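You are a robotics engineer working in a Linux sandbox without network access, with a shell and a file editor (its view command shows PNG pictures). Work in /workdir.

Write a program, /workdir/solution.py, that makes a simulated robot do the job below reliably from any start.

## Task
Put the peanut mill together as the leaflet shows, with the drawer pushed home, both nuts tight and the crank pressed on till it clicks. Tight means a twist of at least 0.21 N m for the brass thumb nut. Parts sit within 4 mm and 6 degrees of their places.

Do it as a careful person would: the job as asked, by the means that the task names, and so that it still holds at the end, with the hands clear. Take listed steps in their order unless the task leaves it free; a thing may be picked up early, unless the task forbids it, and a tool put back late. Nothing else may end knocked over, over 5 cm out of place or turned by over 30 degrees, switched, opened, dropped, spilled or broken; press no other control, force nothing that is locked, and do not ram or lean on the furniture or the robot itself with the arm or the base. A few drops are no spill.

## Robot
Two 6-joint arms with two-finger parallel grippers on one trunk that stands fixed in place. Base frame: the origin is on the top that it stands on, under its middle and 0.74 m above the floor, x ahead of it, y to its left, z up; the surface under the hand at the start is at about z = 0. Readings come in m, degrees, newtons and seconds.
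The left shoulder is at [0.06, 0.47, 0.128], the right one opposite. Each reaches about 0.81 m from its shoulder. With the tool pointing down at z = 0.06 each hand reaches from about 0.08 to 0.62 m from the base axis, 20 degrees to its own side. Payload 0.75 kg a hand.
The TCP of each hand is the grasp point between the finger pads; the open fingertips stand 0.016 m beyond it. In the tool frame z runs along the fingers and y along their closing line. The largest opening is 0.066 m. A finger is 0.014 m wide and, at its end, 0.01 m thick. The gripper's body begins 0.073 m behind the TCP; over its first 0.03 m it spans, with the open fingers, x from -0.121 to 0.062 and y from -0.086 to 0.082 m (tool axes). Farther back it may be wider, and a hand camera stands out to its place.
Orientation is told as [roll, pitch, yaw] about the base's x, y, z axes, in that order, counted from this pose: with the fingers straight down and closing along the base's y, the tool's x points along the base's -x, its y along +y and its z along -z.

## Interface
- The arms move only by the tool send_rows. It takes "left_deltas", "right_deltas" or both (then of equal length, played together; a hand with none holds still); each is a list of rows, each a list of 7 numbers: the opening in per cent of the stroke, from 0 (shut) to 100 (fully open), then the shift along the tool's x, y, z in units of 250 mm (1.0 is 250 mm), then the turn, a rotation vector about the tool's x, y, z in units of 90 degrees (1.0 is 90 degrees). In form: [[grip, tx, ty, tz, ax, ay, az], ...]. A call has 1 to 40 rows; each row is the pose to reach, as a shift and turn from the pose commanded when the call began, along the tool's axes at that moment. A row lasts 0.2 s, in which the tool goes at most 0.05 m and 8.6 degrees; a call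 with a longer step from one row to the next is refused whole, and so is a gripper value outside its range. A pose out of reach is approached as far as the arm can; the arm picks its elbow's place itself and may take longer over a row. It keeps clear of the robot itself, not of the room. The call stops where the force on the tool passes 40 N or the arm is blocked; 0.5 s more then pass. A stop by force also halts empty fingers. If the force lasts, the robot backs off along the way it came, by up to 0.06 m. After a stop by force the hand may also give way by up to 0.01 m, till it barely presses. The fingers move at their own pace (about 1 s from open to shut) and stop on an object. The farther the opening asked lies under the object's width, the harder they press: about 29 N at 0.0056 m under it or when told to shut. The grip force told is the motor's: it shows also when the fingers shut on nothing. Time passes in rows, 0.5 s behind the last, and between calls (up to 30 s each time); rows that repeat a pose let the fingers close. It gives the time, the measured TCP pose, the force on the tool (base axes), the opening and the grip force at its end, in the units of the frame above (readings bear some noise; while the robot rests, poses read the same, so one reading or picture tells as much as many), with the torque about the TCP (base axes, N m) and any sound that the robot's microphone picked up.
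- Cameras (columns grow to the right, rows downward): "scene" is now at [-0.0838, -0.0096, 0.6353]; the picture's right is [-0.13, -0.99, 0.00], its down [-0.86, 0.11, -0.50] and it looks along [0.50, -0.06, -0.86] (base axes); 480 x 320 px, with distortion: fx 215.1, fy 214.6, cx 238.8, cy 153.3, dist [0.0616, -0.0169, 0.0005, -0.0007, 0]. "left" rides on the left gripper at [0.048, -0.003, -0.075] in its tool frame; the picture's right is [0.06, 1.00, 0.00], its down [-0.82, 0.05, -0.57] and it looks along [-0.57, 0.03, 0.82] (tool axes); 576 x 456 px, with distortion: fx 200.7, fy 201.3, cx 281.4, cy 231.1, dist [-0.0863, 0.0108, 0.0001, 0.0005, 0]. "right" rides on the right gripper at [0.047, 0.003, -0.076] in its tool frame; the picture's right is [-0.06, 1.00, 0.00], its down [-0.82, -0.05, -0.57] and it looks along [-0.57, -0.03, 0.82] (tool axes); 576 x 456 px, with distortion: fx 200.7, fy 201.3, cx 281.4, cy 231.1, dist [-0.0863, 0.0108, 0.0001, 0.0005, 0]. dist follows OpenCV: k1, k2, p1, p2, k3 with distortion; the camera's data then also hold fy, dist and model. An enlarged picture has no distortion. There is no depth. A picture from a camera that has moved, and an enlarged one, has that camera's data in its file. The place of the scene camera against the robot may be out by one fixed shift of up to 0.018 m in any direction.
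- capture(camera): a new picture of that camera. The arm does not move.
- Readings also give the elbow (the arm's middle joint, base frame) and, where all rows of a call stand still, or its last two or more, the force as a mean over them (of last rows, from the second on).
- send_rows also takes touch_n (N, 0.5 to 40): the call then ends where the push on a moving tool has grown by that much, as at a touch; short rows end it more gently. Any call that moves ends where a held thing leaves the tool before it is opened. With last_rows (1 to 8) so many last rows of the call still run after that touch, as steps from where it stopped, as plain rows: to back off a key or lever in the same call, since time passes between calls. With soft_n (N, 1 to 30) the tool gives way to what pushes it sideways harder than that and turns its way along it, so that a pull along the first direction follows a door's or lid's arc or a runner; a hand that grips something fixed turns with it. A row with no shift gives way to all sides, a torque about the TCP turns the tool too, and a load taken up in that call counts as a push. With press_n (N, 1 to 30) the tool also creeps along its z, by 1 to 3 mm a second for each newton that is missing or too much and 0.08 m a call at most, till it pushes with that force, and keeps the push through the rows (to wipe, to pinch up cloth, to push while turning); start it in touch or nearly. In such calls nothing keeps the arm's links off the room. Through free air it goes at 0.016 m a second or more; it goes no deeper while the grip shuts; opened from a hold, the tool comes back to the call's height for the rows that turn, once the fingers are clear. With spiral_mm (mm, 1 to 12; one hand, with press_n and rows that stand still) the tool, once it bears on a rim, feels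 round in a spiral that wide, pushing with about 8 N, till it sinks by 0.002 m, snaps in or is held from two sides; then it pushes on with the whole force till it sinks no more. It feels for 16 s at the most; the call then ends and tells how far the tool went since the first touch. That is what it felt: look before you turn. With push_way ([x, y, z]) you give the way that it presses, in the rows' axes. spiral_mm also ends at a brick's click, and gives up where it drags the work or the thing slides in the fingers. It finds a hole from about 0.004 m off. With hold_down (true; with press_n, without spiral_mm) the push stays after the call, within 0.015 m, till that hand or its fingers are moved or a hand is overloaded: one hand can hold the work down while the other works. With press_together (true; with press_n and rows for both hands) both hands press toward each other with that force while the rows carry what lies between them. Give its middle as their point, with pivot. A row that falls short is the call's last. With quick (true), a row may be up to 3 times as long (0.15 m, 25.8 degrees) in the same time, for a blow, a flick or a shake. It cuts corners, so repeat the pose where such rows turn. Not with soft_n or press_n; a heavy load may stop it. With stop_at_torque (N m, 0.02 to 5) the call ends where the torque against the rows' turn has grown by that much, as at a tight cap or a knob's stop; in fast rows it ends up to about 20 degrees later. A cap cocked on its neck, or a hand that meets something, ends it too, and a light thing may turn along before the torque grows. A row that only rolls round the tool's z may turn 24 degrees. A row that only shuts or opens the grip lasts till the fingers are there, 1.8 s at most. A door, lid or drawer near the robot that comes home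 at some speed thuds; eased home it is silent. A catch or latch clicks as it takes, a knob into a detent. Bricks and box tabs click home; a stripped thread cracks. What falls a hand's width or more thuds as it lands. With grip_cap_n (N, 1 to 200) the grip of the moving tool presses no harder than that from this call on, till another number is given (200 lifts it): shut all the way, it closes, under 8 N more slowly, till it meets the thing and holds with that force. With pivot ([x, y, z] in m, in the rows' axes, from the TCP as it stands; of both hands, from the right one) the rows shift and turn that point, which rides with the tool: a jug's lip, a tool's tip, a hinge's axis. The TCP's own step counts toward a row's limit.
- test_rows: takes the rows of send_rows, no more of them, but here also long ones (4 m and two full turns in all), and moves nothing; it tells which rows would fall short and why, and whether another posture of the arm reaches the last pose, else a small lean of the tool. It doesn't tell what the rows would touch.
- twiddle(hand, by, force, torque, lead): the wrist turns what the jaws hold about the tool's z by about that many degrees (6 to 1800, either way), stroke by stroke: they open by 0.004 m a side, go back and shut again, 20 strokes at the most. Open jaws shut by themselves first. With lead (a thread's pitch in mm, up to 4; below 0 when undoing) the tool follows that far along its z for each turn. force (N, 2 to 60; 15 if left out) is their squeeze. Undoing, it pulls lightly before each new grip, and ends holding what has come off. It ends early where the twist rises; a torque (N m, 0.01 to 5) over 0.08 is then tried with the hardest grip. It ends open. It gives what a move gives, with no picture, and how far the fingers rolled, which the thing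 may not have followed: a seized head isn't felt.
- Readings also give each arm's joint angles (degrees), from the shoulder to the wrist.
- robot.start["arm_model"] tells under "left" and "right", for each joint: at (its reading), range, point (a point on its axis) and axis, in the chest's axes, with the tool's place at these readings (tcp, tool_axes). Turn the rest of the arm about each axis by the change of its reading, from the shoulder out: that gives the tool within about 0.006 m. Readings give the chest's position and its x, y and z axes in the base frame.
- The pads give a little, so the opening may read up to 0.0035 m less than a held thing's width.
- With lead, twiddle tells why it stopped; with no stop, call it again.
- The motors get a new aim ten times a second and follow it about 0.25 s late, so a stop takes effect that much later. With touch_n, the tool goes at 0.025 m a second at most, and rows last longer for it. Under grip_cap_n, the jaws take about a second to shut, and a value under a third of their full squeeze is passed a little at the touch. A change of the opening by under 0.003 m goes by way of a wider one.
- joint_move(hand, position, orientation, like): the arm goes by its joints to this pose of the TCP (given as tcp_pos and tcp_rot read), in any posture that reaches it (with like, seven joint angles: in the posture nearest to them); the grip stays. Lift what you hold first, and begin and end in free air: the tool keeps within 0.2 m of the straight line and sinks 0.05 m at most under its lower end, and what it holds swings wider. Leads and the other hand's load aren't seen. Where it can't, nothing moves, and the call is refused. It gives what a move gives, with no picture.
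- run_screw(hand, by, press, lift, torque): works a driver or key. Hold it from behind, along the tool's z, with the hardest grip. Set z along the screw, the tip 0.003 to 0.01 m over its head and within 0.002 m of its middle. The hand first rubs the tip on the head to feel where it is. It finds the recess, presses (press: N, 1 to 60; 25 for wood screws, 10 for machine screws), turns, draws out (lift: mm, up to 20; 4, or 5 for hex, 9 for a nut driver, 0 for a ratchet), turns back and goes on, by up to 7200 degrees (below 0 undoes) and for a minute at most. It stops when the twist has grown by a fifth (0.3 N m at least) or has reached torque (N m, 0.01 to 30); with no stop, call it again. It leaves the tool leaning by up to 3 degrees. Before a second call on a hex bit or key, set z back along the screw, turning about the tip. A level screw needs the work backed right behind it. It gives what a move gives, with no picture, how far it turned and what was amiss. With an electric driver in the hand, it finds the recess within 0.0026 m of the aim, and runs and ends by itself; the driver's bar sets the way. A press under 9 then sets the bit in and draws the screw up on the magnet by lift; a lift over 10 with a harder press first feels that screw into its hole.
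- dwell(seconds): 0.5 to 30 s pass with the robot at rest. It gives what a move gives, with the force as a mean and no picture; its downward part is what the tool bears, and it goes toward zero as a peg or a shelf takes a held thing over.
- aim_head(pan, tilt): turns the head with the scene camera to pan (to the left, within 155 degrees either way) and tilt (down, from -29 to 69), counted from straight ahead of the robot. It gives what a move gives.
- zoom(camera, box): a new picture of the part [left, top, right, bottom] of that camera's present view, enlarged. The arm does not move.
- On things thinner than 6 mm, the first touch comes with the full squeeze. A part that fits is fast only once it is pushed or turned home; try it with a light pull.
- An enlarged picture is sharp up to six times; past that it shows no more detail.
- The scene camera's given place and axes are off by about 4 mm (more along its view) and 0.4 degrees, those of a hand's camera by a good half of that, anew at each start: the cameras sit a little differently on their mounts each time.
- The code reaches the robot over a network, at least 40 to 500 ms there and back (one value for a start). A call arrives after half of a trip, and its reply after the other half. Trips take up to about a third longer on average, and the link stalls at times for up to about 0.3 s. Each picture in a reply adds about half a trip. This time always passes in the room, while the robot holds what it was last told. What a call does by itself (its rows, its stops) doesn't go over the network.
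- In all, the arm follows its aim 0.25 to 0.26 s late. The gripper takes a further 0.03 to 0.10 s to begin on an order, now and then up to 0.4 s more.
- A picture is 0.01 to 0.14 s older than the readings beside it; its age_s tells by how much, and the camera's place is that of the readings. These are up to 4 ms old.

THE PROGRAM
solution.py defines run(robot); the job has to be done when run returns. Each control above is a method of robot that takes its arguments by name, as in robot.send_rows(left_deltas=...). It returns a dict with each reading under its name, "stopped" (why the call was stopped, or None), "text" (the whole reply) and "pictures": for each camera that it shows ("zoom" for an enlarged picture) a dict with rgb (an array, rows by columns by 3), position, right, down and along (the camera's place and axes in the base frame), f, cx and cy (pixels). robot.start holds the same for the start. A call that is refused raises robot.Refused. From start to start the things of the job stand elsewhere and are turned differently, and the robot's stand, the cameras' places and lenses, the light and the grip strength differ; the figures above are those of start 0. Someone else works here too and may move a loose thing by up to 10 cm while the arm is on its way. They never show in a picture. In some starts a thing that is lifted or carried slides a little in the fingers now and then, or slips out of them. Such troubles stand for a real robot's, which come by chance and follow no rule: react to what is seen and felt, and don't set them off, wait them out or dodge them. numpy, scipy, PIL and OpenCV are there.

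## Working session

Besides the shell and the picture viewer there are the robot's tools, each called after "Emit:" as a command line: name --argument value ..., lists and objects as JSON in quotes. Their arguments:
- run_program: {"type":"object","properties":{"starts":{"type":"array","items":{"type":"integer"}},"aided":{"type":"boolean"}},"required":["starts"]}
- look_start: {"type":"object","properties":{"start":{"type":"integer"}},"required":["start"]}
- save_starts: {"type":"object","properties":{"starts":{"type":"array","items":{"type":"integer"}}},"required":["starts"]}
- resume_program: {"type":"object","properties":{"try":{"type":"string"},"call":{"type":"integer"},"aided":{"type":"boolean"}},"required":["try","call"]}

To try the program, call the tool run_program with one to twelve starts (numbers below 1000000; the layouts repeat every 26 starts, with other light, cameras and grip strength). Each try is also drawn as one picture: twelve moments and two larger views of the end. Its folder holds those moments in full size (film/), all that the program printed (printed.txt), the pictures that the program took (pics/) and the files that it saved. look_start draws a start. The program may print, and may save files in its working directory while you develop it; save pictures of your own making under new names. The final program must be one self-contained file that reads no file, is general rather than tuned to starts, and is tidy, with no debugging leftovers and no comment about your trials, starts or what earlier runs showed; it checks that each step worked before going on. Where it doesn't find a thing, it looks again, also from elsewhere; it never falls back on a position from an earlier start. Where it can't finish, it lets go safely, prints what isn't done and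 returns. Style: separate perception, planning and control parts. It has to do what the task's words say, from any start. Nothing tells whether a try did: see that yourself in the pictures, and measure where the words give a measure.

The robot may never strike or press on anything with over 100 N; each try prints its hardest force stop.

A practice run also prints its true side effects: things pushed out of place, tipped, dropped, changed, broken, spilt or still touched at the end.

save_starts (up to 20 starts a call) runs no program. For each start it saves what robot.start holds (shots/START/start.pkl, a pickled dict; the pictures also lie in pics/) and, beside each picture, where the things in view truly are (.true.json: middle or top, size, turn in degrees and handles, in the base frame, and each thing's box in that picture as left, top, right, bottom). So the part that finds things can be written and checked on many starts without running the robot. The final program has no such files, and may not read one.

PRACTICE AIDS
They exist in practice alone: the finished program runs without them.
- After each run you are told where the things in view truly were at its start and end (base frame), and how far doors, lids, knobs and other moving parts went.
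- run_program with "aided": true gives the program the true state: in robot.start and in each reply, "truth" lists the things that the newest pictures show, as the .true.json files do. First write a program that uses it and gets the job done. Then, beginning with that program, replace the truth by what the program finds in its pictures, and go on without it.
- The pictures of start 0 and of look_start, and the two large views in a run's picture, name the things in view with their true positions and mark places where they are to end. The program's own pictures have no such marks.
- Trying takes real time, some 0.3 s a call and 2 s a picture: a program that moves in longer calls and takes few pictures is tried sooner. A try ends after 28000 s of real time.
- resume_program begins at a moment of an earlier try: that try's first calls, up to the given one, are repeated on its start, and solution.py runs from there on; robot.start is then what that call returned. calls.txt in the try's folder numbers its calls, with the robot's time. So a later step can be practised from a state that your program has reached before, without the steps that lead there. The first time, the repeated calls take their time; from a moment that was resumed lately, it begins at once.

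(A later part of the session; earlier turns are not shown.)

```bash
cd /workdir/dev; cat head.py geo.py mat.py solids.py shapes.py
```

```text
"""Put the peanut mill together as its leaflet shows.

Perception fits the outlines of the parts to the pictures and keeps one Kalman filter over the parts,
the cameras and the arms' errors. Planning picks grasps and paths that are in reach and clear of
everything else. Control moves the soft joints with their friction allowed for. The job checks every
step by sight or feel and repeats it where it has not worked.
"""
from contextlib import suppress
from dataclasses import dataclass
from functools import cached_property

import cv2
import numpy as np
from scipy.spatial import ConvexHull
from scipy.spatial.transform import Rotation

HANDS = ("left", "right")


class Trouble(Exception):
    """A step did not work."""
# ----------------------------------------------------------------------------
# Geometry
# ----------------------------------------------------------------------------
MM = 0.001
EX, EY, EZ = np.eye(3)
TOOL_DOWN = np.diag([-1.0, 1.0, -1.0])


def vec(*values):
    return np.array(values, float)


def unit(v):
    return v / (np.linalg.norm(v, axis=-1, keepdims=True) + 1e-12)


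def rot(rotvec):
    return cv2.Rodrigues(np.array(rotvec, float))[0]


def rotvec_of(R):
    sine, cosine = vec(R[2, 1] - R[1, 2], R[0, 2] - R[2, 0], R[1, 0] - R[0, 1]) / 2, (np.trace(R) - 1) / 2
    if cosine < -0.9:
        return Rotation.from_matrix(R).as_rotvec()
    size = np.linalg.norm(sine) + 1e-15
    return sine * np.arctan2(size, cosine) / size


def about(axis, degrees):
    return rot(np.asarray(axis, float) * np.radians(degrees))


def rot_between(a, b):
    """The smallest rotation that takes direction a to direction b."""
    axis = np.cross(a, b)
    return rot(unit(axis) * np.arctan2(np.linalg.norm(axis), a @ b))


def wrap(degrees, period=360.0):
    return (degrees + period / 2) % period - period / 2


class Pose:
    """A rigid frame: rotation matrix R and origin p."""

    def __init__(self, p=(0, 0, 0), R=None):
        self.p = np.array(p, float)
        self.R = np.eye(3) if R is None else np.array(R, float)

    def __mul__(self, other):
        return Pose(self.p + self.R @ other.p, self.R @ other.R)

    def __call__(self, points):
        return np.asarray(points, float) @ self.R.T + self.p

    def inv(self):
        return Pose(-self.R.T @ self.p, self.R.T)

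    def shifted(self, offset):
        return Pose(self.p + offset, self.R)

    def nudged(self, step):
        """Shift by step[:3] and turn about the own origin by step[3:], both in the outer axes."""
        return Pose(self.p + step[:3], rot(step[3:]) @ self.R)

    def minus(self, other):
        """The step by which `other` has to be nudged to become this pose."""
        return np.concatenate([self.p - other.p, rotvec_of(self.R @ other.R.T)])

    @property
    def yaw(self):
        return np.degrees(np.arctan2(self.R[1, 0], self.R[0, 0]))

    @property
    def lean(self):
        return np.degrees(np.arccos(np.clip(self.R[2, 2], -1, 1)))


def upright(p, yaw=0.0):
    return Pose(p, about(EZ, yaw))
# ----------------------------------------------------------------------------
# Perception: materials
# ----------------------------------------------------------------------------
TONE_FLOOR = 18.0
UNKNOWN, FINGER, GROUND, IRON, WALNUT, BEECH, BRASS, RED, STEEL, CHROME = range(10)

# The ground is a tray or the table. Shiny and unknown materials have no colour of their own.
COLOURS = {GROUND: [(185, 180, 160), (160, 120, 75)], IRON: [(55, 55, 56)], WALNUT: [(140, 85, 48)],
           BEECH: [(150, 110, 70)], BRASS: [(170, 130, 35)], RED: [(175, 50, 42)], STEEL: [(150, 150, 146)]}


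def contrast_table():
    """For each pair of materials the direction in which the tone changes between them, or zeros."""
    table = np.zeros((10, 10, 3))
    tones = {material: np.log(np.array(colours) + TONE_FLOOR) for material, colours in COLOURS.items()}
    for a in tones:
        for b in tones:
            changes = tones[a] - tones[b]
            if IRON not in (a, b):
                changes -= changes.mean(1, keepdims=True)
            way = unit(unit(changes).sum(0))
            if np.all(changes @ way > 0.25):
                table[a, b] = way
    return table


CONTRAST = contrast_table()


def colour_masks(tones):
    """Where a picture of the table (logarithms of red, green, blue) has the colour of each material.

    The table's wood, which is the warmest of the large areas, tells the colour cast and the brightness.
    """
    warm, yellow, light = tones[..., 0] - tones[..., 1], tones[..., 1] - tones[..., 2], tones.mean(-1)
    low, high = np.percentile(warm + yellow, (60, 90))
    bare = (warm + yellow >= low) & (warm + yellow <= high)
    warm, yellow = warm + 0.23 - np.median(warm[bare]), yellow + 0.345 - np.median(yellow[bare])
    grey = (np.abs(warm - 0.03) < 0.12) & (np.abs(yellow - 0.07) < 0.14)
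    wood = (warm > 0.13) & (warm < 0.5) & (yellow > 0.18) & (yellow < 0.58)
    table, tray = np.median(light[bare]), np.percentile(light, 92)
    masks = np.ones((10, *light.shape), np.float32)
    masks[IRON] = grey & (light < table - 0.12)
    masks[STEEL] = grey & (light > table - 0.3) & ((light < tray - 0.1) | (yellow < 0.08))
    masks[CHROME] = 0.4 * ((warm < 0.45) & (yellow < 0.5) & (light > table - 0.4) & (light < tray - 0.08)) * (1 + 1.5 * grey)
    masks[WALNUT] = masks[BEECH] = wood
    masks[BRASS] = (yellow > 0.5) & (warm < 0.5)
    masks[RED] = (warm > 0.55) & (yellow < 0.3)
    return masks
# ----------------------------------------------------------------------------
# Perception: solids that can be ray-cast and outlined
# ----------------------------------------------------------------------------
class Block:
    """A convex solid given by its corners (mm)."""

    def __init__(self, corners, material, lines=()):
        self.corners = np.array(corners, float) * MM
        self.material = material
        self.lines = [(self.corners[a], self.corners[b]) for a, b in lines]
        self.planes = np.unique(np.round(ConvexHull(self.corners).equations, 7), axis=0)

    def hit(self, origin, rays):
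        """Distance along each ray to the surface (inf for a miss), and the face that is met."""
        slope = rays @ self.planes[:, :3].T
        height = self.planes[:, :3] @ origin + self.planes[:, 3]
        t = -height / np.where(np.abs(slope) < 1e-12, 1e-12, slope)
        entries = np.where(slope < 0, t, -np.inf)
        enter, leave = entries.max(1), np.where(slope >= 0, t, np.inf).min(1)
        return np.where((enter < leave) & (enter > 0), enter, np.inf), entries.argmax(1)

    def outline(self, eye, count):
        """Points on the edges, with their tangents."""
        for a, b in self.lines:
            n = count(np.linalg.norm(b - a))
            yield a + np.outer((np.arange(n) + 0.5) / n, b - a), np.tile(unit(b - a), (n, 1))

    def cloud(self, spacing):
        """Points on the faces of the solid's bounding box."""
        low, high = self.corners.min(0), self.corners.max(0)
        ticks = [np.linspace(a, b, int((b - a) / spacing) + 2) for a, b in zip(low, high)]
        grid = np.stack(np.meshgrid(*ticks), -1).reshape(-1, 3)
        return grid[np.any((grid == low) | (grid == high), 1)]

    def distance(self, points):
        """A lower bound of each point's distance from the solid, negative inside it."""
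        return (points @ self.planes[:, :3].T + self.planes[:, 3]).max(1)


def box(x, y, z, material, tracked=True):
    corners = [(a, b, c) for a in x for b in y for c in z]
    lines = [(i, i | bit) for i in range(8) for bit in (1, 2, 4) if not i & bit]
    return Block(corners, material, lines if tracked else ())


class Lathe:
    """A solid of revolution given by a profile of (radius, height) pairs (mm)."""

    def __init__(self, profile, material, at=(0, 0, 0), axes=None, rims=None, sides=None):
        self.profile = np.array(profile, float) * MM
        self.material = material
        self.frame = Pose(vec(*at) * MM, axes)
        self.rims = range(len(profile)) if rims is None else rims
        self.sides = range(len(profile) - 1) if sides is None else sides

    def hit(self, origin, rays):
        o, d = self.frame.inv()(origin), rays @ self.frame.R
        best, face = np.full(len(d), np.inf), np.zeros(len(d), int)
        dz = np.where(np.abs(d[:, 2]) < 1e-9, 1e-9, d[:, 2])
        flat, inward, offset = d[:, 0] ** 2 + d[:, 1] ** 2, d[:, :2] @ o[:2], o[:2] @ o[:2]
        for k, ((r0, z0), (r1, z1)) in enumerate(zip(self.profile[:-1], self.profile[1:])):
            if abs(z1 - z0) < 1e-7:
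                t = (z0 - o[2]) / dz
                r2 = offset + 2 * t * inward + t * t * flat
                roots = [(t, (r2 >= min(r0, r1) ** 2) & (r2 <= max(r0, r1) ** 2))]
            else:
                slope = (r1 - r0) / (z1 - z0)
                r_eye = r0 + slope * (o[2] - z0)
                a = flat - (slope * dz) ** 2 + 1e-14
                b = inward - r_eye * slope * dz
                disc = b * b - a * (offset - r_eye ** 2)
                roots = []
                for sign in (-1, 1):
                    t = (-b + sign * np.sqrt(np.abs(disc))) / a
                    z = o[2] + t * dz
                    roots.append((t, (disc >= 0) & (z >= min(z0, z1)) & (z <= max(z0, z1))))
            for t, valid in roots:
                nearer = valid & (t > 0) & (t < best)
                best[nearer], face[nearer] = t[nearer], k
        return best, face

    def outline(self, eye, count):
        for r, z in self.profile[list(self.rims)]:
            if r > 1e-4:
                n = count(2 * np.pi * r)
                angle = (np.arange(n) + 0.5) * 2 * np.pi / n
                c, s = np.cos(angle), np.sin(angle)
                yield self.frame(np.c_[r * c, r * s, np.full(n, z)]), np.c_[-s, c, 0 * s] @ self.frame.R.T
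        e = self.frame.inv()(eye)
        for k in self.sides:
            (r0, z0), (r1, z1) = self.profile[k:k + 2]
            if abs(z1 - z0) < 1.5 * MM:
                continue
            cosine = (r0 + (r1 - r0) / (z1 - z0) * (e[2] - z0)) / (np.hypot(*e[:2]) + 1e-9)
            if abs(cosine) < 0.98:
                for sign in (-1, 1):
                    angle = np.arctan2(e[1], e[0]) + sign * np.arccos(cosine)
                    out = vec(np.cos(angle), np.sin(angle), 0)
                    a, b = self.frame(out * r0 + EZ * z0), self.frame(out * r1 + EZ * z1)
                    n = count(np.linalg.norm(b - a))
                    yield a + np.outer((np.arange(n) + 0.5) / n, b - a), np.tile(unit(b - a), (n, 1))

    def cloud(self, spacing):
        circles = []
        for a, b in zip(self.profile[:-1], self.profile[1:]):
            for r, z in np.linspace(a, b, int(np.linalg.norm(b - a) / spacing) + 2):
                angle = np.linspace(0, 2 * np.pi, int(2 * np.pi * r / spacing) + 4, endpoint=False)
                circles.append(np.c_[r * np.cos(angle), r * np.sin(angle), np.full(len(angle), z)])
        return self.frame(np.concatenate(circles))


class Thing:
    """Solids at a pose."""

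    def __init__(self, solids, pose):
        self.solids, self.pose = solids, pose

    def at(self, pose):
        return Thing(self.solids, pose)

    def cloud(self, spacing):
        return self.pose(np.concatenate([solid.cloud(spacing) for solid in self.solids]))

    @cached_property
    def middle(self):
        points = self.cloud(20 * MM)
        return (points.min(0) + points.max(0)) / 2


def cast(eye, rays, things):
    """For each ray the distance to the first surface, that surface's number and its material."""
    depth, surface = np.full(len(rays), np.inf), np.full(len(rays), -1)
    material = np.full(len(rays), GROUND)
    number = 0
    for thing in things:
        origin, local = thing.pose.inv()(eye), rays @ thing.pose.R
        for solid in thing.solids:
            t, face = solid.hit(origin, local)
            nearer = t < depth
            depth[nearer], surface[nearer] = t[nearer], number + face[nearer]
            material[nearer] = solid.material
            number += 100
    return depth, surface, material
# ----------------------------------------------------------------------------
# Perception: the shapes of the mill's parts (mm)
# ----------------------------------------------------------------------------
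# The mill's frame lies on the table under the centre pin; the drawer goes in along +x.
STUD_Y = 82.0
BODY = [box((-89.4, 69.2), (-109.4, 109.4), (2, 13.3), IRON),
        box((-55, 56.9), (-98, 98), (60.8, 73.8), WALNUT),
        Lathe([(34, 74.2), (34, 81.1), (28.8, 81.1), (28.8, 74.2)], IRON),
        Lathe([(4, 74), (4, 123), (2, 125.2), (0, 125.2)], CHROME, rims=(1,), sides=(0,))]
for side in (-1, 1):
    BODY += [box((-54.1, 54.3), (side * 42, side * 96), (13.3, 60.8), WALNUT),
             Lathe([(9.85, 74.2), (9.85, 96), (0, 96)], IRON, (0, side * STUD_Y, 0)),
             Lathe([(4, 96), (4, 108), (3, 110), (0, 110)], CHROME, (0, side * STUD_Y, 0), rims=(1, 2), sides=(0,))]

# A part's frame lies in the middle of its underside; the drawer's lies at the back of its front board.
ALONG_MINUS_X = np.array([[0, 0, -1], [0, 1, 0], [1, 0, 0]])
DRAWER = [box((-7.6, 0), (-47, 47), (0, 45), BEECH),
          box((0, 97), (36.6, 40), (0, 39.7), BEECH), box((0, 97), (-40, -36.6), (0, 39.7), BEECH),
          box((93.6, 97), (-40, 40), (0, 39.7), BEECH), box((0, 97), (-39, 39), (0, 3), BEECH, tracked=False),
          box((0, 3.4), (-39, 39), (0, 39.7), BEECH, tracked=False),
          Lathe([(4.7, 0), (4.7, 10.7), (9.6, 14.5), (9.6, 23), (8.1, 24.5), (0, 24.5)], BRASS, (-7.6, 0, 26.2),
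                ALONG_MINUS_X, rims=(2, 3))]
RING = [Lathe([(28, 0), (28, 22), (19.4, 22), (19.4, 0), (28, 0)], IRON, rims=(0, 1, 2), sides=(0,))]
SPINDLE = [Lathe([(0, 0), (17.3, 0), (17.3, 4), (9, 26), (9, 102), (6, 102), (6, 116.5), (4.5, 118), (0, 118)],
                 CHROME, rims=(1, 4, 6), sides=(2, 3, 5))]
HOPPER = [box((-28, 28), (-95, 95), (0, 4), STEEL),
          Lathe([(23.1, 4), (45, 44.8), (45, 54.8), (42, 54.8), (42, 44.8), (20.2, 4.1), (0, 4.1)], STEEL,
                rims=(2, 3, 5), sides=(0, 1))]
HOPPER += [Lathe([(4.9, 4), (4.9, 4.1), (0, 4.1)], UNKNOWN, (0, side * 82, 0), rims=(1,), sides=())
           for side in (-1, 1)]
COVER = [Lathe([(10, 0), (41, 0), (41, 6), (47, 6), (47, 10), (15, 10), (15, 26), (10, 26), (10, 0)], RED,
               rims=(3, 4, 5, 6, 7), sides=(3, 5))]
NUT = [Lathe([(4.5, 0), (9, 0), (9, 6.3), (13.6, 6.3), (13.6, 18), (4.5, 18), (4.5, 0)], BRASS,
             rims=(0, 1, 3, 4, 5), sides=(1, 3))]
CRANK = [Lathe([(0, 0), (12.9, 0), (12.9, 19.3), (11.9, 20.3), (0, 20.3)], IRON, rims=(1, 2), sides=(1,)),
         box((-7.4, 7.4), (-77.5, 0), (13.8, 19.5), IRON),
         Lathe([(5.7, 19.5), (7.3, 28.8), (13, 42), (12.7, 49), (10, 53), (0, 54)], WALNUT, (0, -70.2, 0),
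               rims=(2, 3, 4), sides=(0, 1, 2))]


@dataclass
class Shape:
    """A part's solids and what a search needs: a round mark on it, and the turn after which it looks the same."""
    solids: list
    mark: list
    mark_at: np.ndarray
    period: int
    stands_at: float = 4 * MM
    falls_to: tuple = ()


COLLAR_MARK = [BODY[2], box((-50, 50), (-50, 50), (60.8, 73.8), WALNUT, tracked=False)]
KNOB_MARK = [Lathe([(0, 18), (8, 18), (9.5, 23), (9.5, 29), (8, 34), (0, 35)], BRASS, rims=(2, 3), sides=())]
SHAPES = {"body": Shape(BODY, COLLAR_MARK, vec(0, 0, 0), 360, 0.0),
          "drawer": Shape(DRAWER, KNOB_MARK, vec(-26 * MM, 0, 0), 360),
          "ring": Shape(RING, RING, vec(0, 0, 0), 0, falls_to=((22, 45),)),
          "spindle": Shape(SPINDLE, SPINDLE, vec(0, 0, 0), 0, falls_to=((92, 10),)),
          "hopper": Shape(HOPPER, HOPPER[1:2], vec(0, 0, 0), 180),
          "near nut": Shape(NUT, NUT, vec(0, 0, 0), 0, falls_to=((90, 24), (180, 360))),
          "far nut": Shape(NUT, NUT, vec(0, 0, 0), 0, falls_to=((90, 24), (180, 360))),
          "cover": Shape(COVER, COVER, vec(0, 0, 0), 0, falls_to=((25, 45),)),
          "crank": Shape(CRANK, CRANK[:1], vec(0, 0, 0), 360)}


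def fingertips(gap):
    """The outlines of a hand's fingers as its own camera sees them, in the tool's frame."""
    corners = [(-1.75, 0.3, 16.8), (7.9, 0.3, 16.8), (-1.75, 3.6, 16.8), (7.9, 3.6, 16.8),
               (-11.1, 2.3, -15), (14.8, 2.3, -15), (-11.1, 15.5, -15), (14.8, 15.5, -15)]
    return [Block([(x, side * (gap / MM / 2 + y), z) for x, y, z in corners], IRON, [(0, 1), (0, 4), (3, 7)])
            for side in (-1, 1)]


def gripper(gap):
    """The room that a hand takes up, in the tool's frame; the two fingers come first."""
    slices = [((-3, 9), (-0.3, 4.6), 17.5), ((-13, 16.5), (1.3, 17), -15), ((-28, 28), (4, 30), -48),
              ((-21, 21), (6, 30), -70)]
    fingers = [Block([(x, side * (gap / MM / 2 + y), z) for xs, ys, z in slices for x in xs for y in ys], FINGER)
               for side in (-1, 1)]
    return fingers + HAND_BODY


HAND_BODY = [box((-21, 21), (-86, 86), (-100, -70), FINGER), box((21, 58), (-22, 22), (-105, -66), FINGER),
             box((-45, -21), (-25, 25), (-130, -80), FINGER), box((-121, -45), (-28, 28), (-135, -86), FINGER),
             box((-35, 35), (-35, 35), (-220, -100), FINGER)]

# The robot's fixed parts: the camera's pole at the origin and the foot of an arm under its shoulder.
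POLE = [Lathe([(48, 0), (48, 43), (44, 45), (44, 57), (32, 60), (32, 102), (20, 104), (20, 300)], FINGER)]
ARM_FOOT = [Lathe([(115, 0), (115, 15), (70, 20), (70, 85), (55, 90), (55, 170)], FINGER)]
```

```bash
cd /workdir/dev; cat edges.py search.py belief.py
```

```text
# ----------------------------------------------------------------------------
# Perception: fitting the outlines of known shapes to pictures
# ----------------------------------------------------------------------------
PIXEL_ORIGIN = -0.5
EDGE_STEP = 0.08
EDGE_NOISE = 2.5


class View:
    """A picture with its camera; `pose` takes camera axes (right, down, along) to the working frame."""

    def __init__(self, picture, camera=None):
        self.rgb = np.asarray(picture["rgb"])[:, :, :3]
        self.camera = camera
        axes = np.c_[picture["right"], picture["down"], picture["along"]]
        self.pose = Pose(picture["position"], Rotation.from_matrix(axes).as_matrix())
        self.f = vec(picture["f"], picture.get("fy", picture["f"]))
        self.centre = vec(picture["cx"], picture["cy"])
        self.dist = np.array(picture.get("dist", np.zeros(5)), float)
        self.size = vec(self.rgb.shape[1], self.rgb.shape[0])
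        self._blurred = {}

    def tones(self, sigma):
        """The blurred logarithm of the colours, in which edges do not depend on the light."""
        sigma = round(sigma, 1)
        if sigma not in self._blurred:
            smooth = cv2.GaussianBlur(self.rgb.astype(np.float32), (0, 0), sigma)
            self._blurred[sigma] = np.log(smooth + TONE_FLOOR)
        return self._blurred[sigma]

    @cached_property
    def masks(self):
        return colour_masks(self.tones(1.0))

    def has_colour(self, uv, materials):
        """How well the picture has the materials' colours at these places."""
        column, row = np.moveaxis(np.clip(np.round(uv), 0, self.size - 1).astype(int), -1, 0)
        return self.masks[materials, row, column]

    def project(self, points):
        c = (np.asarray(points) - self.pose.p) @ self.pose.R
        xy = c[..., :2] / np.maximum(c[..., 2:], 1e-3)
        if self.dist.any():
            k1, k2, p1, p2 = self.dist[:4]
            x, y = xy[..., 0], xy[..., 1]
            r2 = np.minimum(x * x + y * y, 6.0)
            gain = 1 + k1 * r2 + k2 * r2 * r2
            xy = np.stack([x * gain + 2 * p1 * x * y + p2 * (r2 + 2 * x * x),
                           y * gain + p1 * (r2 + 2 * y * y) + 2 * p2 * x * y], -1)
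        return xy * self.f + self.centre + PIXEL_ORIGIN

    def rays(self, uv):
        K = np.array([[self.f[0], 0, self.centre[0]], [0, self.f[1], self.centre[1]], [0, 0, 1]])
        points = (np.asarray(uv, float) - PIXEL_ORIGIN).reshape(-1, 1, 2)
        xy = cv2.undistortPoints(points, K, self.dist).reshape(-1, 2)
        return unit(np.c_[xy, np.ones(len(xy))] @ self.pose.R.T)

    def shows(self, points, margin=3):
        uv = self.project(points)
        ahead = (np.asarray(points) - self.pose.p) @ self.pose.R[:, 2] > 0.015
        return ahead & np.all((uv > margin) & (uv < self.size - 1 - margin), -1)

    def sample(self, uv, sigma):
        shape = uv.shape[:-1]
        flat = uv.reshape(-1, 2).astype(np.float32)
        padded = np.zeros((-(-len(flat) // 1024) * 1024, 2), np.float32)
        padded[:len(flat)] = flat
        values = cv2.remap(self.tones(sigma), padded.reshape(-1, 1024, 2), None, cv2.INTER_LINEAR,
                           borderMode=cv2.BORDER_REPLICATE)
        return values.reshape(-1, 3)[:len(flat)].reshape(*shape, 3)


class Outline:
    """The edges of a thing that a view should show, each with the change of tone expected across it."""

    def __init__(self, view, thing, others=()):
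        eye = view.pose.p
        pixel = max(np.linalg.norm(thing.pose.p - eye), 0.06) / view.f[0]
        spacing = np.clip(2.5 * MM / pixel, 2.5, 6.0)
        pieces = [piece for solid in thing.solids for piece in solid.outline(
            thing.pose.inv()(eye), lambda length: int(np.clip(length / (pixel * spacing), 3, 90)))]
        local = np.concatenate([p for p, _ in pieces])
        tangents = np.concatenate([t for _, t in pieces])
        self.index = np.flatnonzero(view.shows(thing.pose(local)))
        local, tangents = local[self.index], tangents[self.index]
        points, along = thing.pose(local), tangents @ thing.pose.R.T
        sight = points - eye
        distance = np.linalg.norm(sight, axis=1)
        across = np.cross(unit(sight), along)
        broad = np.linalg.norm(across, axis=1) > 0.2
        across = unit(across) * (distance * 1.0 / view.f[0])[:, None]
        things = [thing, *others]
        depth_a, surface_a, material_a = cast(eye, unit(sight + across), things)
        depth_b, surface_b, material_b = cast(eye, unit(sight - across), things)
        near, far = np.minimum(depth_a, depth_b) - distance, np.maximum(depth_a, depth_b) - distance
        keep = (broad & (surface_a != surface_b) & (far > -2.5 * MM) & (np.abs(near) < 20 * MM)
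                & (material_a != FINGER) & (material_b != FINGER))
        material_a, material_b = material_a[keep], material_b[keep]
        self.view, self.index = view, self.index[keep]
        self.local, self.tangents = local[keep], tangents[keep]
        self.across = across[keep] @ thing.pose.R
        self.change = CONTRAST[material_a, material_b]
        self.signed = np.linalg.norm(self.change, axis=1) > 0
        self.weight = np.where(material_a == material_b, 0.4, 1.0)

    def __len__(self):
        return len(self.local)

    def in_picture(self, pose):
        """Pixel places and unit normals of the edge points for the thing at `pose`."""
        uv = self.view.project(pose(self.local))
        along = unit(self.view.project(pose(self.local + 1e-4 * self.tangents)) - uv)
        normal = np.c_[-along[:, 1], along[:, 0]]
        side = self.view.project(pose(self.local + self.across)) - uv
        return uv, normal * np.sign(np.sum(normal * side, 1))[:, None]

    def strength(self, step):
        """How well steps of tone (points, ..., 3) look like these edges."""
        extra = (slice(None),) + (None,) * (step.ndim - 2)
        size = np.linalg.norm(step, axis=-1)
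        match = np.sum(step * self.change[extra], -1)
        return np.where(self.signed[extra], np.maximum(match, 0), size)

    def peaks(self, pose, reach, stride):
        """All edges that cross the normals within reach: the offsets (pixels) and strengths, zero between them."""
        uv, normal = self.in_picture(pose)
        sigma = max(0.8, stride)
        offsets = np.arange(-reach - 2 * stride, reach + 2.01 * stride, stride)
        along = np.c_[-normal[:, 1], normal[:, 0]] * 1.5
        places = uv[:, None] + normal[:, None] * offsets[None, :, None]
        levels = np.exp(sum(self.view.sample(places + k * along[:, None], sigma) for k in (-1, 0, 1)) / 3)
        slope = (levels[:, 2:] - levels[:, :-2]) / (2 * stride) * max(sigma, 1.2) * 2.5
        steep = np.linalg.norm(slope, axis=2)
        left, middle, right = steep[:, :-2], steep[:, 1:-1], steep[:, 2:]
        value = self.strength(slope / levels[:, 1:-1])[:, 1:-1] * (middle >= left) * (middle >= right)
        bend = np.minimum(left - 2 * middle + right, -1e-6)
        return offsets[2:-2] + stride * np.clip(0.5 * (left - right) / bend, -0.5, 0.5), value

    def search(self, pose, reach):
        """The offset along each normal to the likeliest edge within reach, and its strength."""
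        offsets, value = self.peaks(pose, reach, max(0.5, reach / 14))
        merit = value / (value + EDGE_STEP) * np.exp(-0.5 * (offsets / (0.8 * reach)) ** 2)
        pick = (np.arange(len(self)), merit.argmax(1))
        return offsets[pick], value[pick]

    def jacobian(self, pose):
        """Change of the points' pixel places along their normals for each of the six nudges of the pose."""
        points, (uv, normal) = pose(self.local), self.in_picture(pose)
        shift = np.stack([np.sum((self.view.project(points + 1e-5 * axis) - uv) * normal, 1) for axis in np.eye(3)], 1)
        return np.c_[shift, np.cross(points - pose.p, shift)] / 1e-5


class Fit:
    """A fitted pose, the share of its edges that the pictures confirm, and its covariance."""

    def __init__(self, pose, support, count, covariance):
        self.pose, self.support, self.count, self.covariance = pose, support, count, covariance


def certainty(value):
    return value ** 2 / (value ** 2 + EDGE_STEP ** 2)


def fit_pose(view, thing, prior, others, reaches, start=None):
    """Refine a thing's pose against the view; `prior` is the 6 x 6 covariance about thing.pose."""
    pose = thing.pose if start is None else start
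    stiffness = np.linalg.inv(prior)
    for reach in reaches:
        outline = Outline(view, thing.at(pose), others)
        if len(outline) < 3:
            return Fit(pose, 0.0, 0, prior)
        offsets, value = outline.search(pose, reach)
        J, weights = outline.jacobian(pose), outline.weight * certainty(value)
        step, drift = np.zeros(6), pose.minus(thing.pose)
        damping = stiffness * max(0, (reach / 3) ** 2 - 1)
        for scale in (1.0, 0.6, 0.4, 0.3, 0.25, 0.25):
            width = max(reach * scale, 0.6)
            w = weights / (1 + ((offsets - J @ step) / width) ** 2) ** 2 / EDGE_NOISE ** 2
            information = (J.T * w) @ J + stiffness
            step = np.linalg.solve(information + damping, J.T @ (w * offsets) - stiffness @ drift)
        pose = pose.nudged(step)
    support = np.sum(weights * (np.abs(offsets - J @ step) < 1.3)) / np.sum(outline.weight)
    return Fit(pose, support, len(outline), np.linalg.inv(information))


def spread(shift, lean, spin):
    """A pose covariance from deviations in mm (one or three) and degrees (about level axes and z)."""
    return np.diag(np.r_[np.ones(3) * shift * MM, np.radians([lean, lean, spin])] ** 2)


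def edge_scores(outline, pose, steps, blur, limit=160):
    """How well the picture shows the outline for each of the nudges `steps` of `pose`."""
    view = outline.view
    some = np.unique(np.linspace(0, len(outline) - 1, limit).astype(int))
    turns = Rotation.from_rotvec(steps[:, 3:]).as_matrix()
    origins = pose.p + steps[:, :3]
    arms, across = outline.local[some] @ pose.R.T, outline.across[some] @ pose.R.T
    points = np.einsum("kij,nj->nki", turns, arms) + origins
    uv = view.project(points)
    normal = unit(view.project(points + np.einsum("kij,nj->nki", turns, across)) - uv) * blur * 1.3
    step = view.sample(uv + normal, blur) - view.sample(uv - normal, blur)
    size = np.where(outline.signed[some, None], np.maximum(np.einsum("nkc,nc->nk", step, outline.change[some]), 0),
                    0.7 * np.linalg.norm(step, axis=2))
    return outline.weight[some] @ (size / (size + 2 * EDGE_STEP)) / outline.weight[some].sum()


def narrow_down(score, J, prior, pixels, middle):
    """The nudges that score best: drawn widely at first, then ever closer to the best ones so far."""
    random = np.random.default_rng(0)
    metric, stiffness = J.T @ J / len(J), np.linalg.inv(prior)
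    best, count = np.zeros((1, 6)), 1500
    while pixels > 1.0 or len(best) == 1:
        root = np.linalg.cholesky(np.linalg.inv(metric * 4 / pixels ** 2 + stiffness / 1.5))
        steps = np.r_[best, np.resize(best, (count, 6)) + random.standard_normal((count, 6)) @ root.T]
        scores = score(steps, pixels) - 0.002 * np.sum((steps - middle) @ stiffness * (steps - middle), 1)
        best, count, pixels = steps[np.argsort(-scores)[:40]], 800, 0.65 * pixels
    return best


def better_alignment(view, thing, prior, others, pose, reach=12, stride=0.5):
    """The pose near by at which the most points of the outline lie on some edge."""
    outline = Outline(view, thing.at(pose), others)
    if len(outline) < 8:
        return pose
    merit = (certainty(outline.peaks(pose, reach, stride)[1]) * outline.weight[:, None]).astype(np.float32)
    some = np.unique(np.linspace(0, len(outline) - 1, 400).astype(int))
    merit, J = np.pad(merit[some], ((0, 0), (8, 8))), outline.jacobian(pose)[some]

    def score(steps, pixels):
        width = max(0.9, pixels / 5) / stride
        soft = np.max([np.roll(merit, k, 1) * np.exp(-0.5 * (k / width) ** 2) for k in range(-7, 8)], 0)
        column = np.clip(np.round((J @ steps.T + reach) / stride).astype(int) + 8, 0, merit.shape[1] - 1)
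        return np.take_along_axis(soft, column, 1).sum(0) / outline.weight[some].sum()

    return pose.nudged(narrow_down(score, J, prior, 7.0, thing.pose.minus(pose))[0])


def hunt_pose(view, thing, prior, others):
    """Like fit_pose, for a pose that may be far out."""
    outline, start = Outline(view, thing, others), thing.pose
    if len(outline) < 8:
        return Fit(start, 0.0, 0, prior)
    J = outline.jacobian(start)
    pixels = np.sqrt(np.trace(J.T @ J @ prior) / len(J))
    starts = [start]
    if pixels > 4:
        steps = narrow_down(lambda steps, width: edge_scores(outline, start, steps, float(np.clip(width / 6, 1.5, 9))),
                            J, prior, 4 * pixels, 0.0)
        starts.append(fit_pose(view, thing, prior, others, (7, 4), start.nudged(steps[0])).pose)
    starts += [better_alignment(view, thing, prior, others, pose) for pose in starts]
    fits = [fit_pose(view, thing, prior, others, (4, 2), pose) for pose in starts]
    return fit_pose(view, thing, prior, others, (2, 2), max(fits, key=lambda fit: fit.support).pose)
# ----------------------------------------------------------------------------
# Perception: searching the table for a part
# ----------------------------------------------------------------------------
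GRID, TILE = 3 * MM, 30
ON_THE_TABLE, ASKEW = spread((5, 5, 7), 0.5, 5), spread(7, 12, 8)


def best_first(rated_things):
    return sorted(rated_things, key=lambda pair: -pair[0])


def level_steps(ticks):
    grid = np.stack(np.meshgrid(ticks, ticks, indexing="ij"), -1).reshape(-1, 2)
    return np.pad(grid, ((0, 0), (0, 4)))


def visible_surface(view, thing, others=(), side=12):
    """Points of the thing that the view shows, and their materials."""
    uv = view.project(thing.cloud(15 * MM))
    ticks = [np.linspace(a, b, side + 2)[1:-1] for a, b in zip(uv.min(0), uv.max(0))]
    rays = view.rays(np.stack(np.meshgrid(*ticks), -1).reshape(-1, 2))
    depth, _, material = cast(view.pose.p, rays, [thing])
    seen = depth < cast(view.pose.p, rays, others)[0]
    return view.pose.p + rays[seen] * depth[seen, None], material[seen]


def likeness(view, thing, steps, blur):
    """How well the picture has the colours and the edges of the thing, for each of its level shifts."""
    points, materials = visible_surface(view, thing)
    scores = np.zeros(len(steps))
    if len(points) >= 8:
        colour = view.has_colour(view.project(points + steps[:, None, :3]), materials).mean(1)
        likely = colour > 0.25
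        outline = Outline(view, thing) if likely.any() else ()
        if len(outline) >= 6:
            scores[likely] = colour[likely] * edge_scores(outline, thing.pose, steps[likely], blur, limit=70)
    return scores


def likely_places(view, thing, area, count):
    """The best scores and places of the thing as it is shifted from the origin all over the area (two corners)."""
    low, high = area
    tiles = np.ceil((high - low) / (GRID * TILE)).astype(int)
    steps = level_steps((np.arange(TILE) - (TILE - 1) / 2) * GRID)
    scores = np.zeros(tiles * TILE, np.float32)
    for i, j in np.ndindex(*tiles):
        middle = np.r_[low + (vec(i, j) + 0.5) * GRID * TILE, 0]
        tile = likeness(view, thing.at(thing.pose.shifted(middle)), steps, 1.5)
        scores[i * TILE:(i + 1) * TILE, j * TILE:(j + 1) * TILE] = tile.reshape(TILE, TILE)
    peaks = np.argwhere((scores == cv2.dilate(scores, np.ones((7, 7)))) & (scores > 0.03))
    return best_first((scores[tuple(peak)], thing.at(thing.pose.shifted(np.r_[low + (peak + 0.5) * GRID, 0])))
                      for peak in peaks if np.all(low + peak * GRID < high))[:count]


def best_turn(view, shape, spot, least_yaw):
    """The part's likeliest pose within half a turn, with its round mark at the spot."""
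    steps, best = level_steps(np.arange(-2, 3) * 2.5 * MM), (-1.0, None)
    for yaw in least_yaw + np.arange(0, 180, 7.5):
        pose = upright(spot, yaw) * Pose(-shape.mark_at)
        scores = likeness(view, Thing(shape.solids, pose), steps, 2.0)
        if scores.max() > best[0]:
            best = scores.max(), pose.nudged(steps[scores.argmax()])
    return best[1]


def colour_match(view, thing, others):
    points, materials = visible_surface(view, thing, others, side=26)
    return float(view.has_colour(view.project(points), materials).mean()) if len(points) else 0.0


def is_covered(thing, others):
    """Whether one of the others rises above the thing's origin or above its middle."""
    around = unit(level_steps(vec(-8, 0, 8) * MM)[:, :3] - EZ)
    return any(np.any(cast(point + EZ, around, others)[0] < 1) for point in (thing.pose.p, thing.middle))


def rated(view, thing, fit, others):
    return fit.support * colour_match(view, thing.at(fit.pose), others), thing.at(fit.pose)


def standing_candidates(view, shape, area, others):
    """Rough merits and places of a part that stands upright within the area, the best first."""
    poses = []
    for _, mark in likely_places(view, Thing(shape.mark, Pose(shape.stands_at * EZ)), area, 4 if shape.period else 8):
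        poses += [best_turn(view, shape, mark.pose.p, yaw - 90) for yaw in range(0, shape.period, 180)] or [mark.pose]
    return best_first(rated(view, thing, fit_pose(view, thing, ON_THE_TABLE, others, (5, 3, 2)), others)
                      for thing in (Thing(shape.solids, pose) for pose in poses))


def search_standing(view, shape, area, others):
    """Merits and places of a part that stands upright within the area, the best first."""
    return best_first(rated(view, thing, hunt_pose(view, thing, ON_THE_TABLE, others), others)
                      for merit, thing in standing_candidates(view, shape, area, others)[:3] if merit > 0.2)


def resting(solids, R):
    """The solids in that attitude, with their middle over the origin and their lowest point at its height."""
    thing = Thing(solids, Pose(R=R))
    return thing.at(Pose(-np.r_[thing.middle[:2], thing.cloud(5 * MM)[:, 2].min()], R))


def fallen_candidates(view, shape, area, others):
    """Rough merits and places of a part that stands, leans or lies within the area."""
    lying = []
    for tilt, step in shape.falls_to:
        for yaw in range(0, 360, step):
            pose = resting(shape.solids, about(EZ, yaw) @ about(EY, tilt)).pose.shifted(shape.stands_at * EZ)
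            lying += likely_places(view, Thing(shape.solids, pose), area, 4)
    return standing_candidates(view, shape, area, others) + [
        (rated(view, thing, fit_pose(view, thing, ASKEW, others, (5, 3, 2)), others)[0], thing)
        for _, thing in best_first(lying)[:50]]
# ----------------------------------------------------------------------------
# Perception: what is known of the parts, the cameras and the arms
# ----------------------------------------------------------------------------
JOINT_OFFSETS = np.radians([0.7, 0.7, 0.8, 2.0, 1.5, 4.0])
JOINT_PLAY = np.radians(0.2)
MODEL_ERROR = spread(0.15, 0.12, 0.12)


class Belief:
    """A Kalman filter in which every entry has six numbers.

    Parts and cameras are nudges of a pose in their parent's frame (the base, a hand or the mill).
    Each arm has the lasting offsets of its joints, and their play, which changes as they move.
    """

    def __init__(self, chains, angles):
        self.chains, self.angles = chains, dict(angles)
        self.slots, self.nominal, self.parent = {}, {}, {}
        self.x, self.P = np.zeros(0), np.zeros((0, 0))
        for hand in HANDS:
            self._restart(hand + " offsets", np.diag(JOINT_OFFSETS ** 2))
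            self._restart(hand + " play", np.eye(6) * JOINT_PLAY ** 2)

    def _restart(self, name, covariance):
        if name not in self.slots:
            self.slots[name] = slice(len(self.x), len(self.x) + 6)
            self.x, self.P = np.pad(self.x, (0, 6)), np.pad(self.P, (0, 6))
        slot = self.slots[name]
        self.x[slot] = self.P[slot, :] = self.P[:, slot] = 0
        self.P[slot, slot] = covariance

    def put(self, name, pose, covariance, parent=None):
        """Know a thing anew; its pose and covariance are given in the base frame."""
        frame = Pose() if parent is None else self.pose(parent)
        turn = np.kron(np.eye(2), frame.R.T)
        self.nominal[name], self.parent[name] = frame.inv() * pose, parent
        self._restart(name, turn @ covariance @ turn.T)

    def loosen(self, name, covariance):
        """Allow for a thing having moved in its parent's frame."""
        parent = self.parent[name]
        turn = np.eye(6) if parent is None else np.kron(np.eye(2), self.pose(parent).R.T)
        self.P[self.slots[name], self.slots[name]] += turn @ covariance @ turn.T

    def forget(self, name):
        self.nominal.pop(name, None)
        self.parent.pop(name, None)

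    def knows(self, name):
        return name in self.nominal

    def read_joints(self, hand, angles):
        kept = np.exp(-np.abs(angles - self.angles[hand]) / 0.15)
        slot = self.slots[hand + " play"]
        self.x[slot] *= kept
        self.P[slot, :] *= kept[:, None]
        self.P[:, slot] *= kept
        self.P[slot, slot] += np.diag(1 - kept ** 2) * JOINT_PLAY ** 2
        self.angles[hand] = angles

    def joint_error(self, hand, x=None):
        x = self.x if x is None else x
        return x[self.slots[hand + " offsets"]] + x[self.slots[hand + " play"]]

    def pose(self, name, x=None):
        x = self.x if x is None else x
        if name in HANDS:
            return self.chains[name].forward(self.angles[name] + self.joint_error(name, x))
        local = self.nominal[name].nudged(x[self.slots[name]])
        return local if self.parent[name] is None else self.pose(self.parent[name], x) * local

    def _entries(self, name):
        if name in HANDS:
            return {name + " offsets", name + " play"}
        return set() if name is None else {name} | self._entries(self.parent[name])

    def sensitivity(self, name, observer):
        """How the thing seems to be nudged, seen from the observer, for a change of each number."""
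        pose, place = self.pose(name), self.pose(observer)
        H = np.zeros((6, len(self.x)))
        for entry in self._entries(name) ^ self._entries(observer):
            for k in range(self.slots[entry].start, self.slots[entry].stop):
                x = self.x.copy()
                x[k] += 1e-5
                H[:, k] = (place * self.pose(observer, x).inv() * self.pose(name, x)).minus(pose) / 1e-5
        return H

    def doubt(self, name, observer):
        """The covariance of the thing's pose as seen from the observer."""
        H = self.sensitivity(name, observer)
        return H @ self.P @ H.T + MODEL_ERROR

    def absorb(self, name, observer, fit):
        """Take in a fit that was made with doubt(name, observer) as its prior."""
        H = self.sensitivity(name, observer)
        prior = H @ self.P @ H.T + MODEL_ERROR
        gain = self.P @ H.T @ np.linalg.inv(prior)
        self.x = self.x + gain @ fit.pose.minus(self.pose(name))
        self.P = self.P - gain @ (prior - fit.covariance) @ gain.T
        self.P = (self.P + self.P.T) / 2
```

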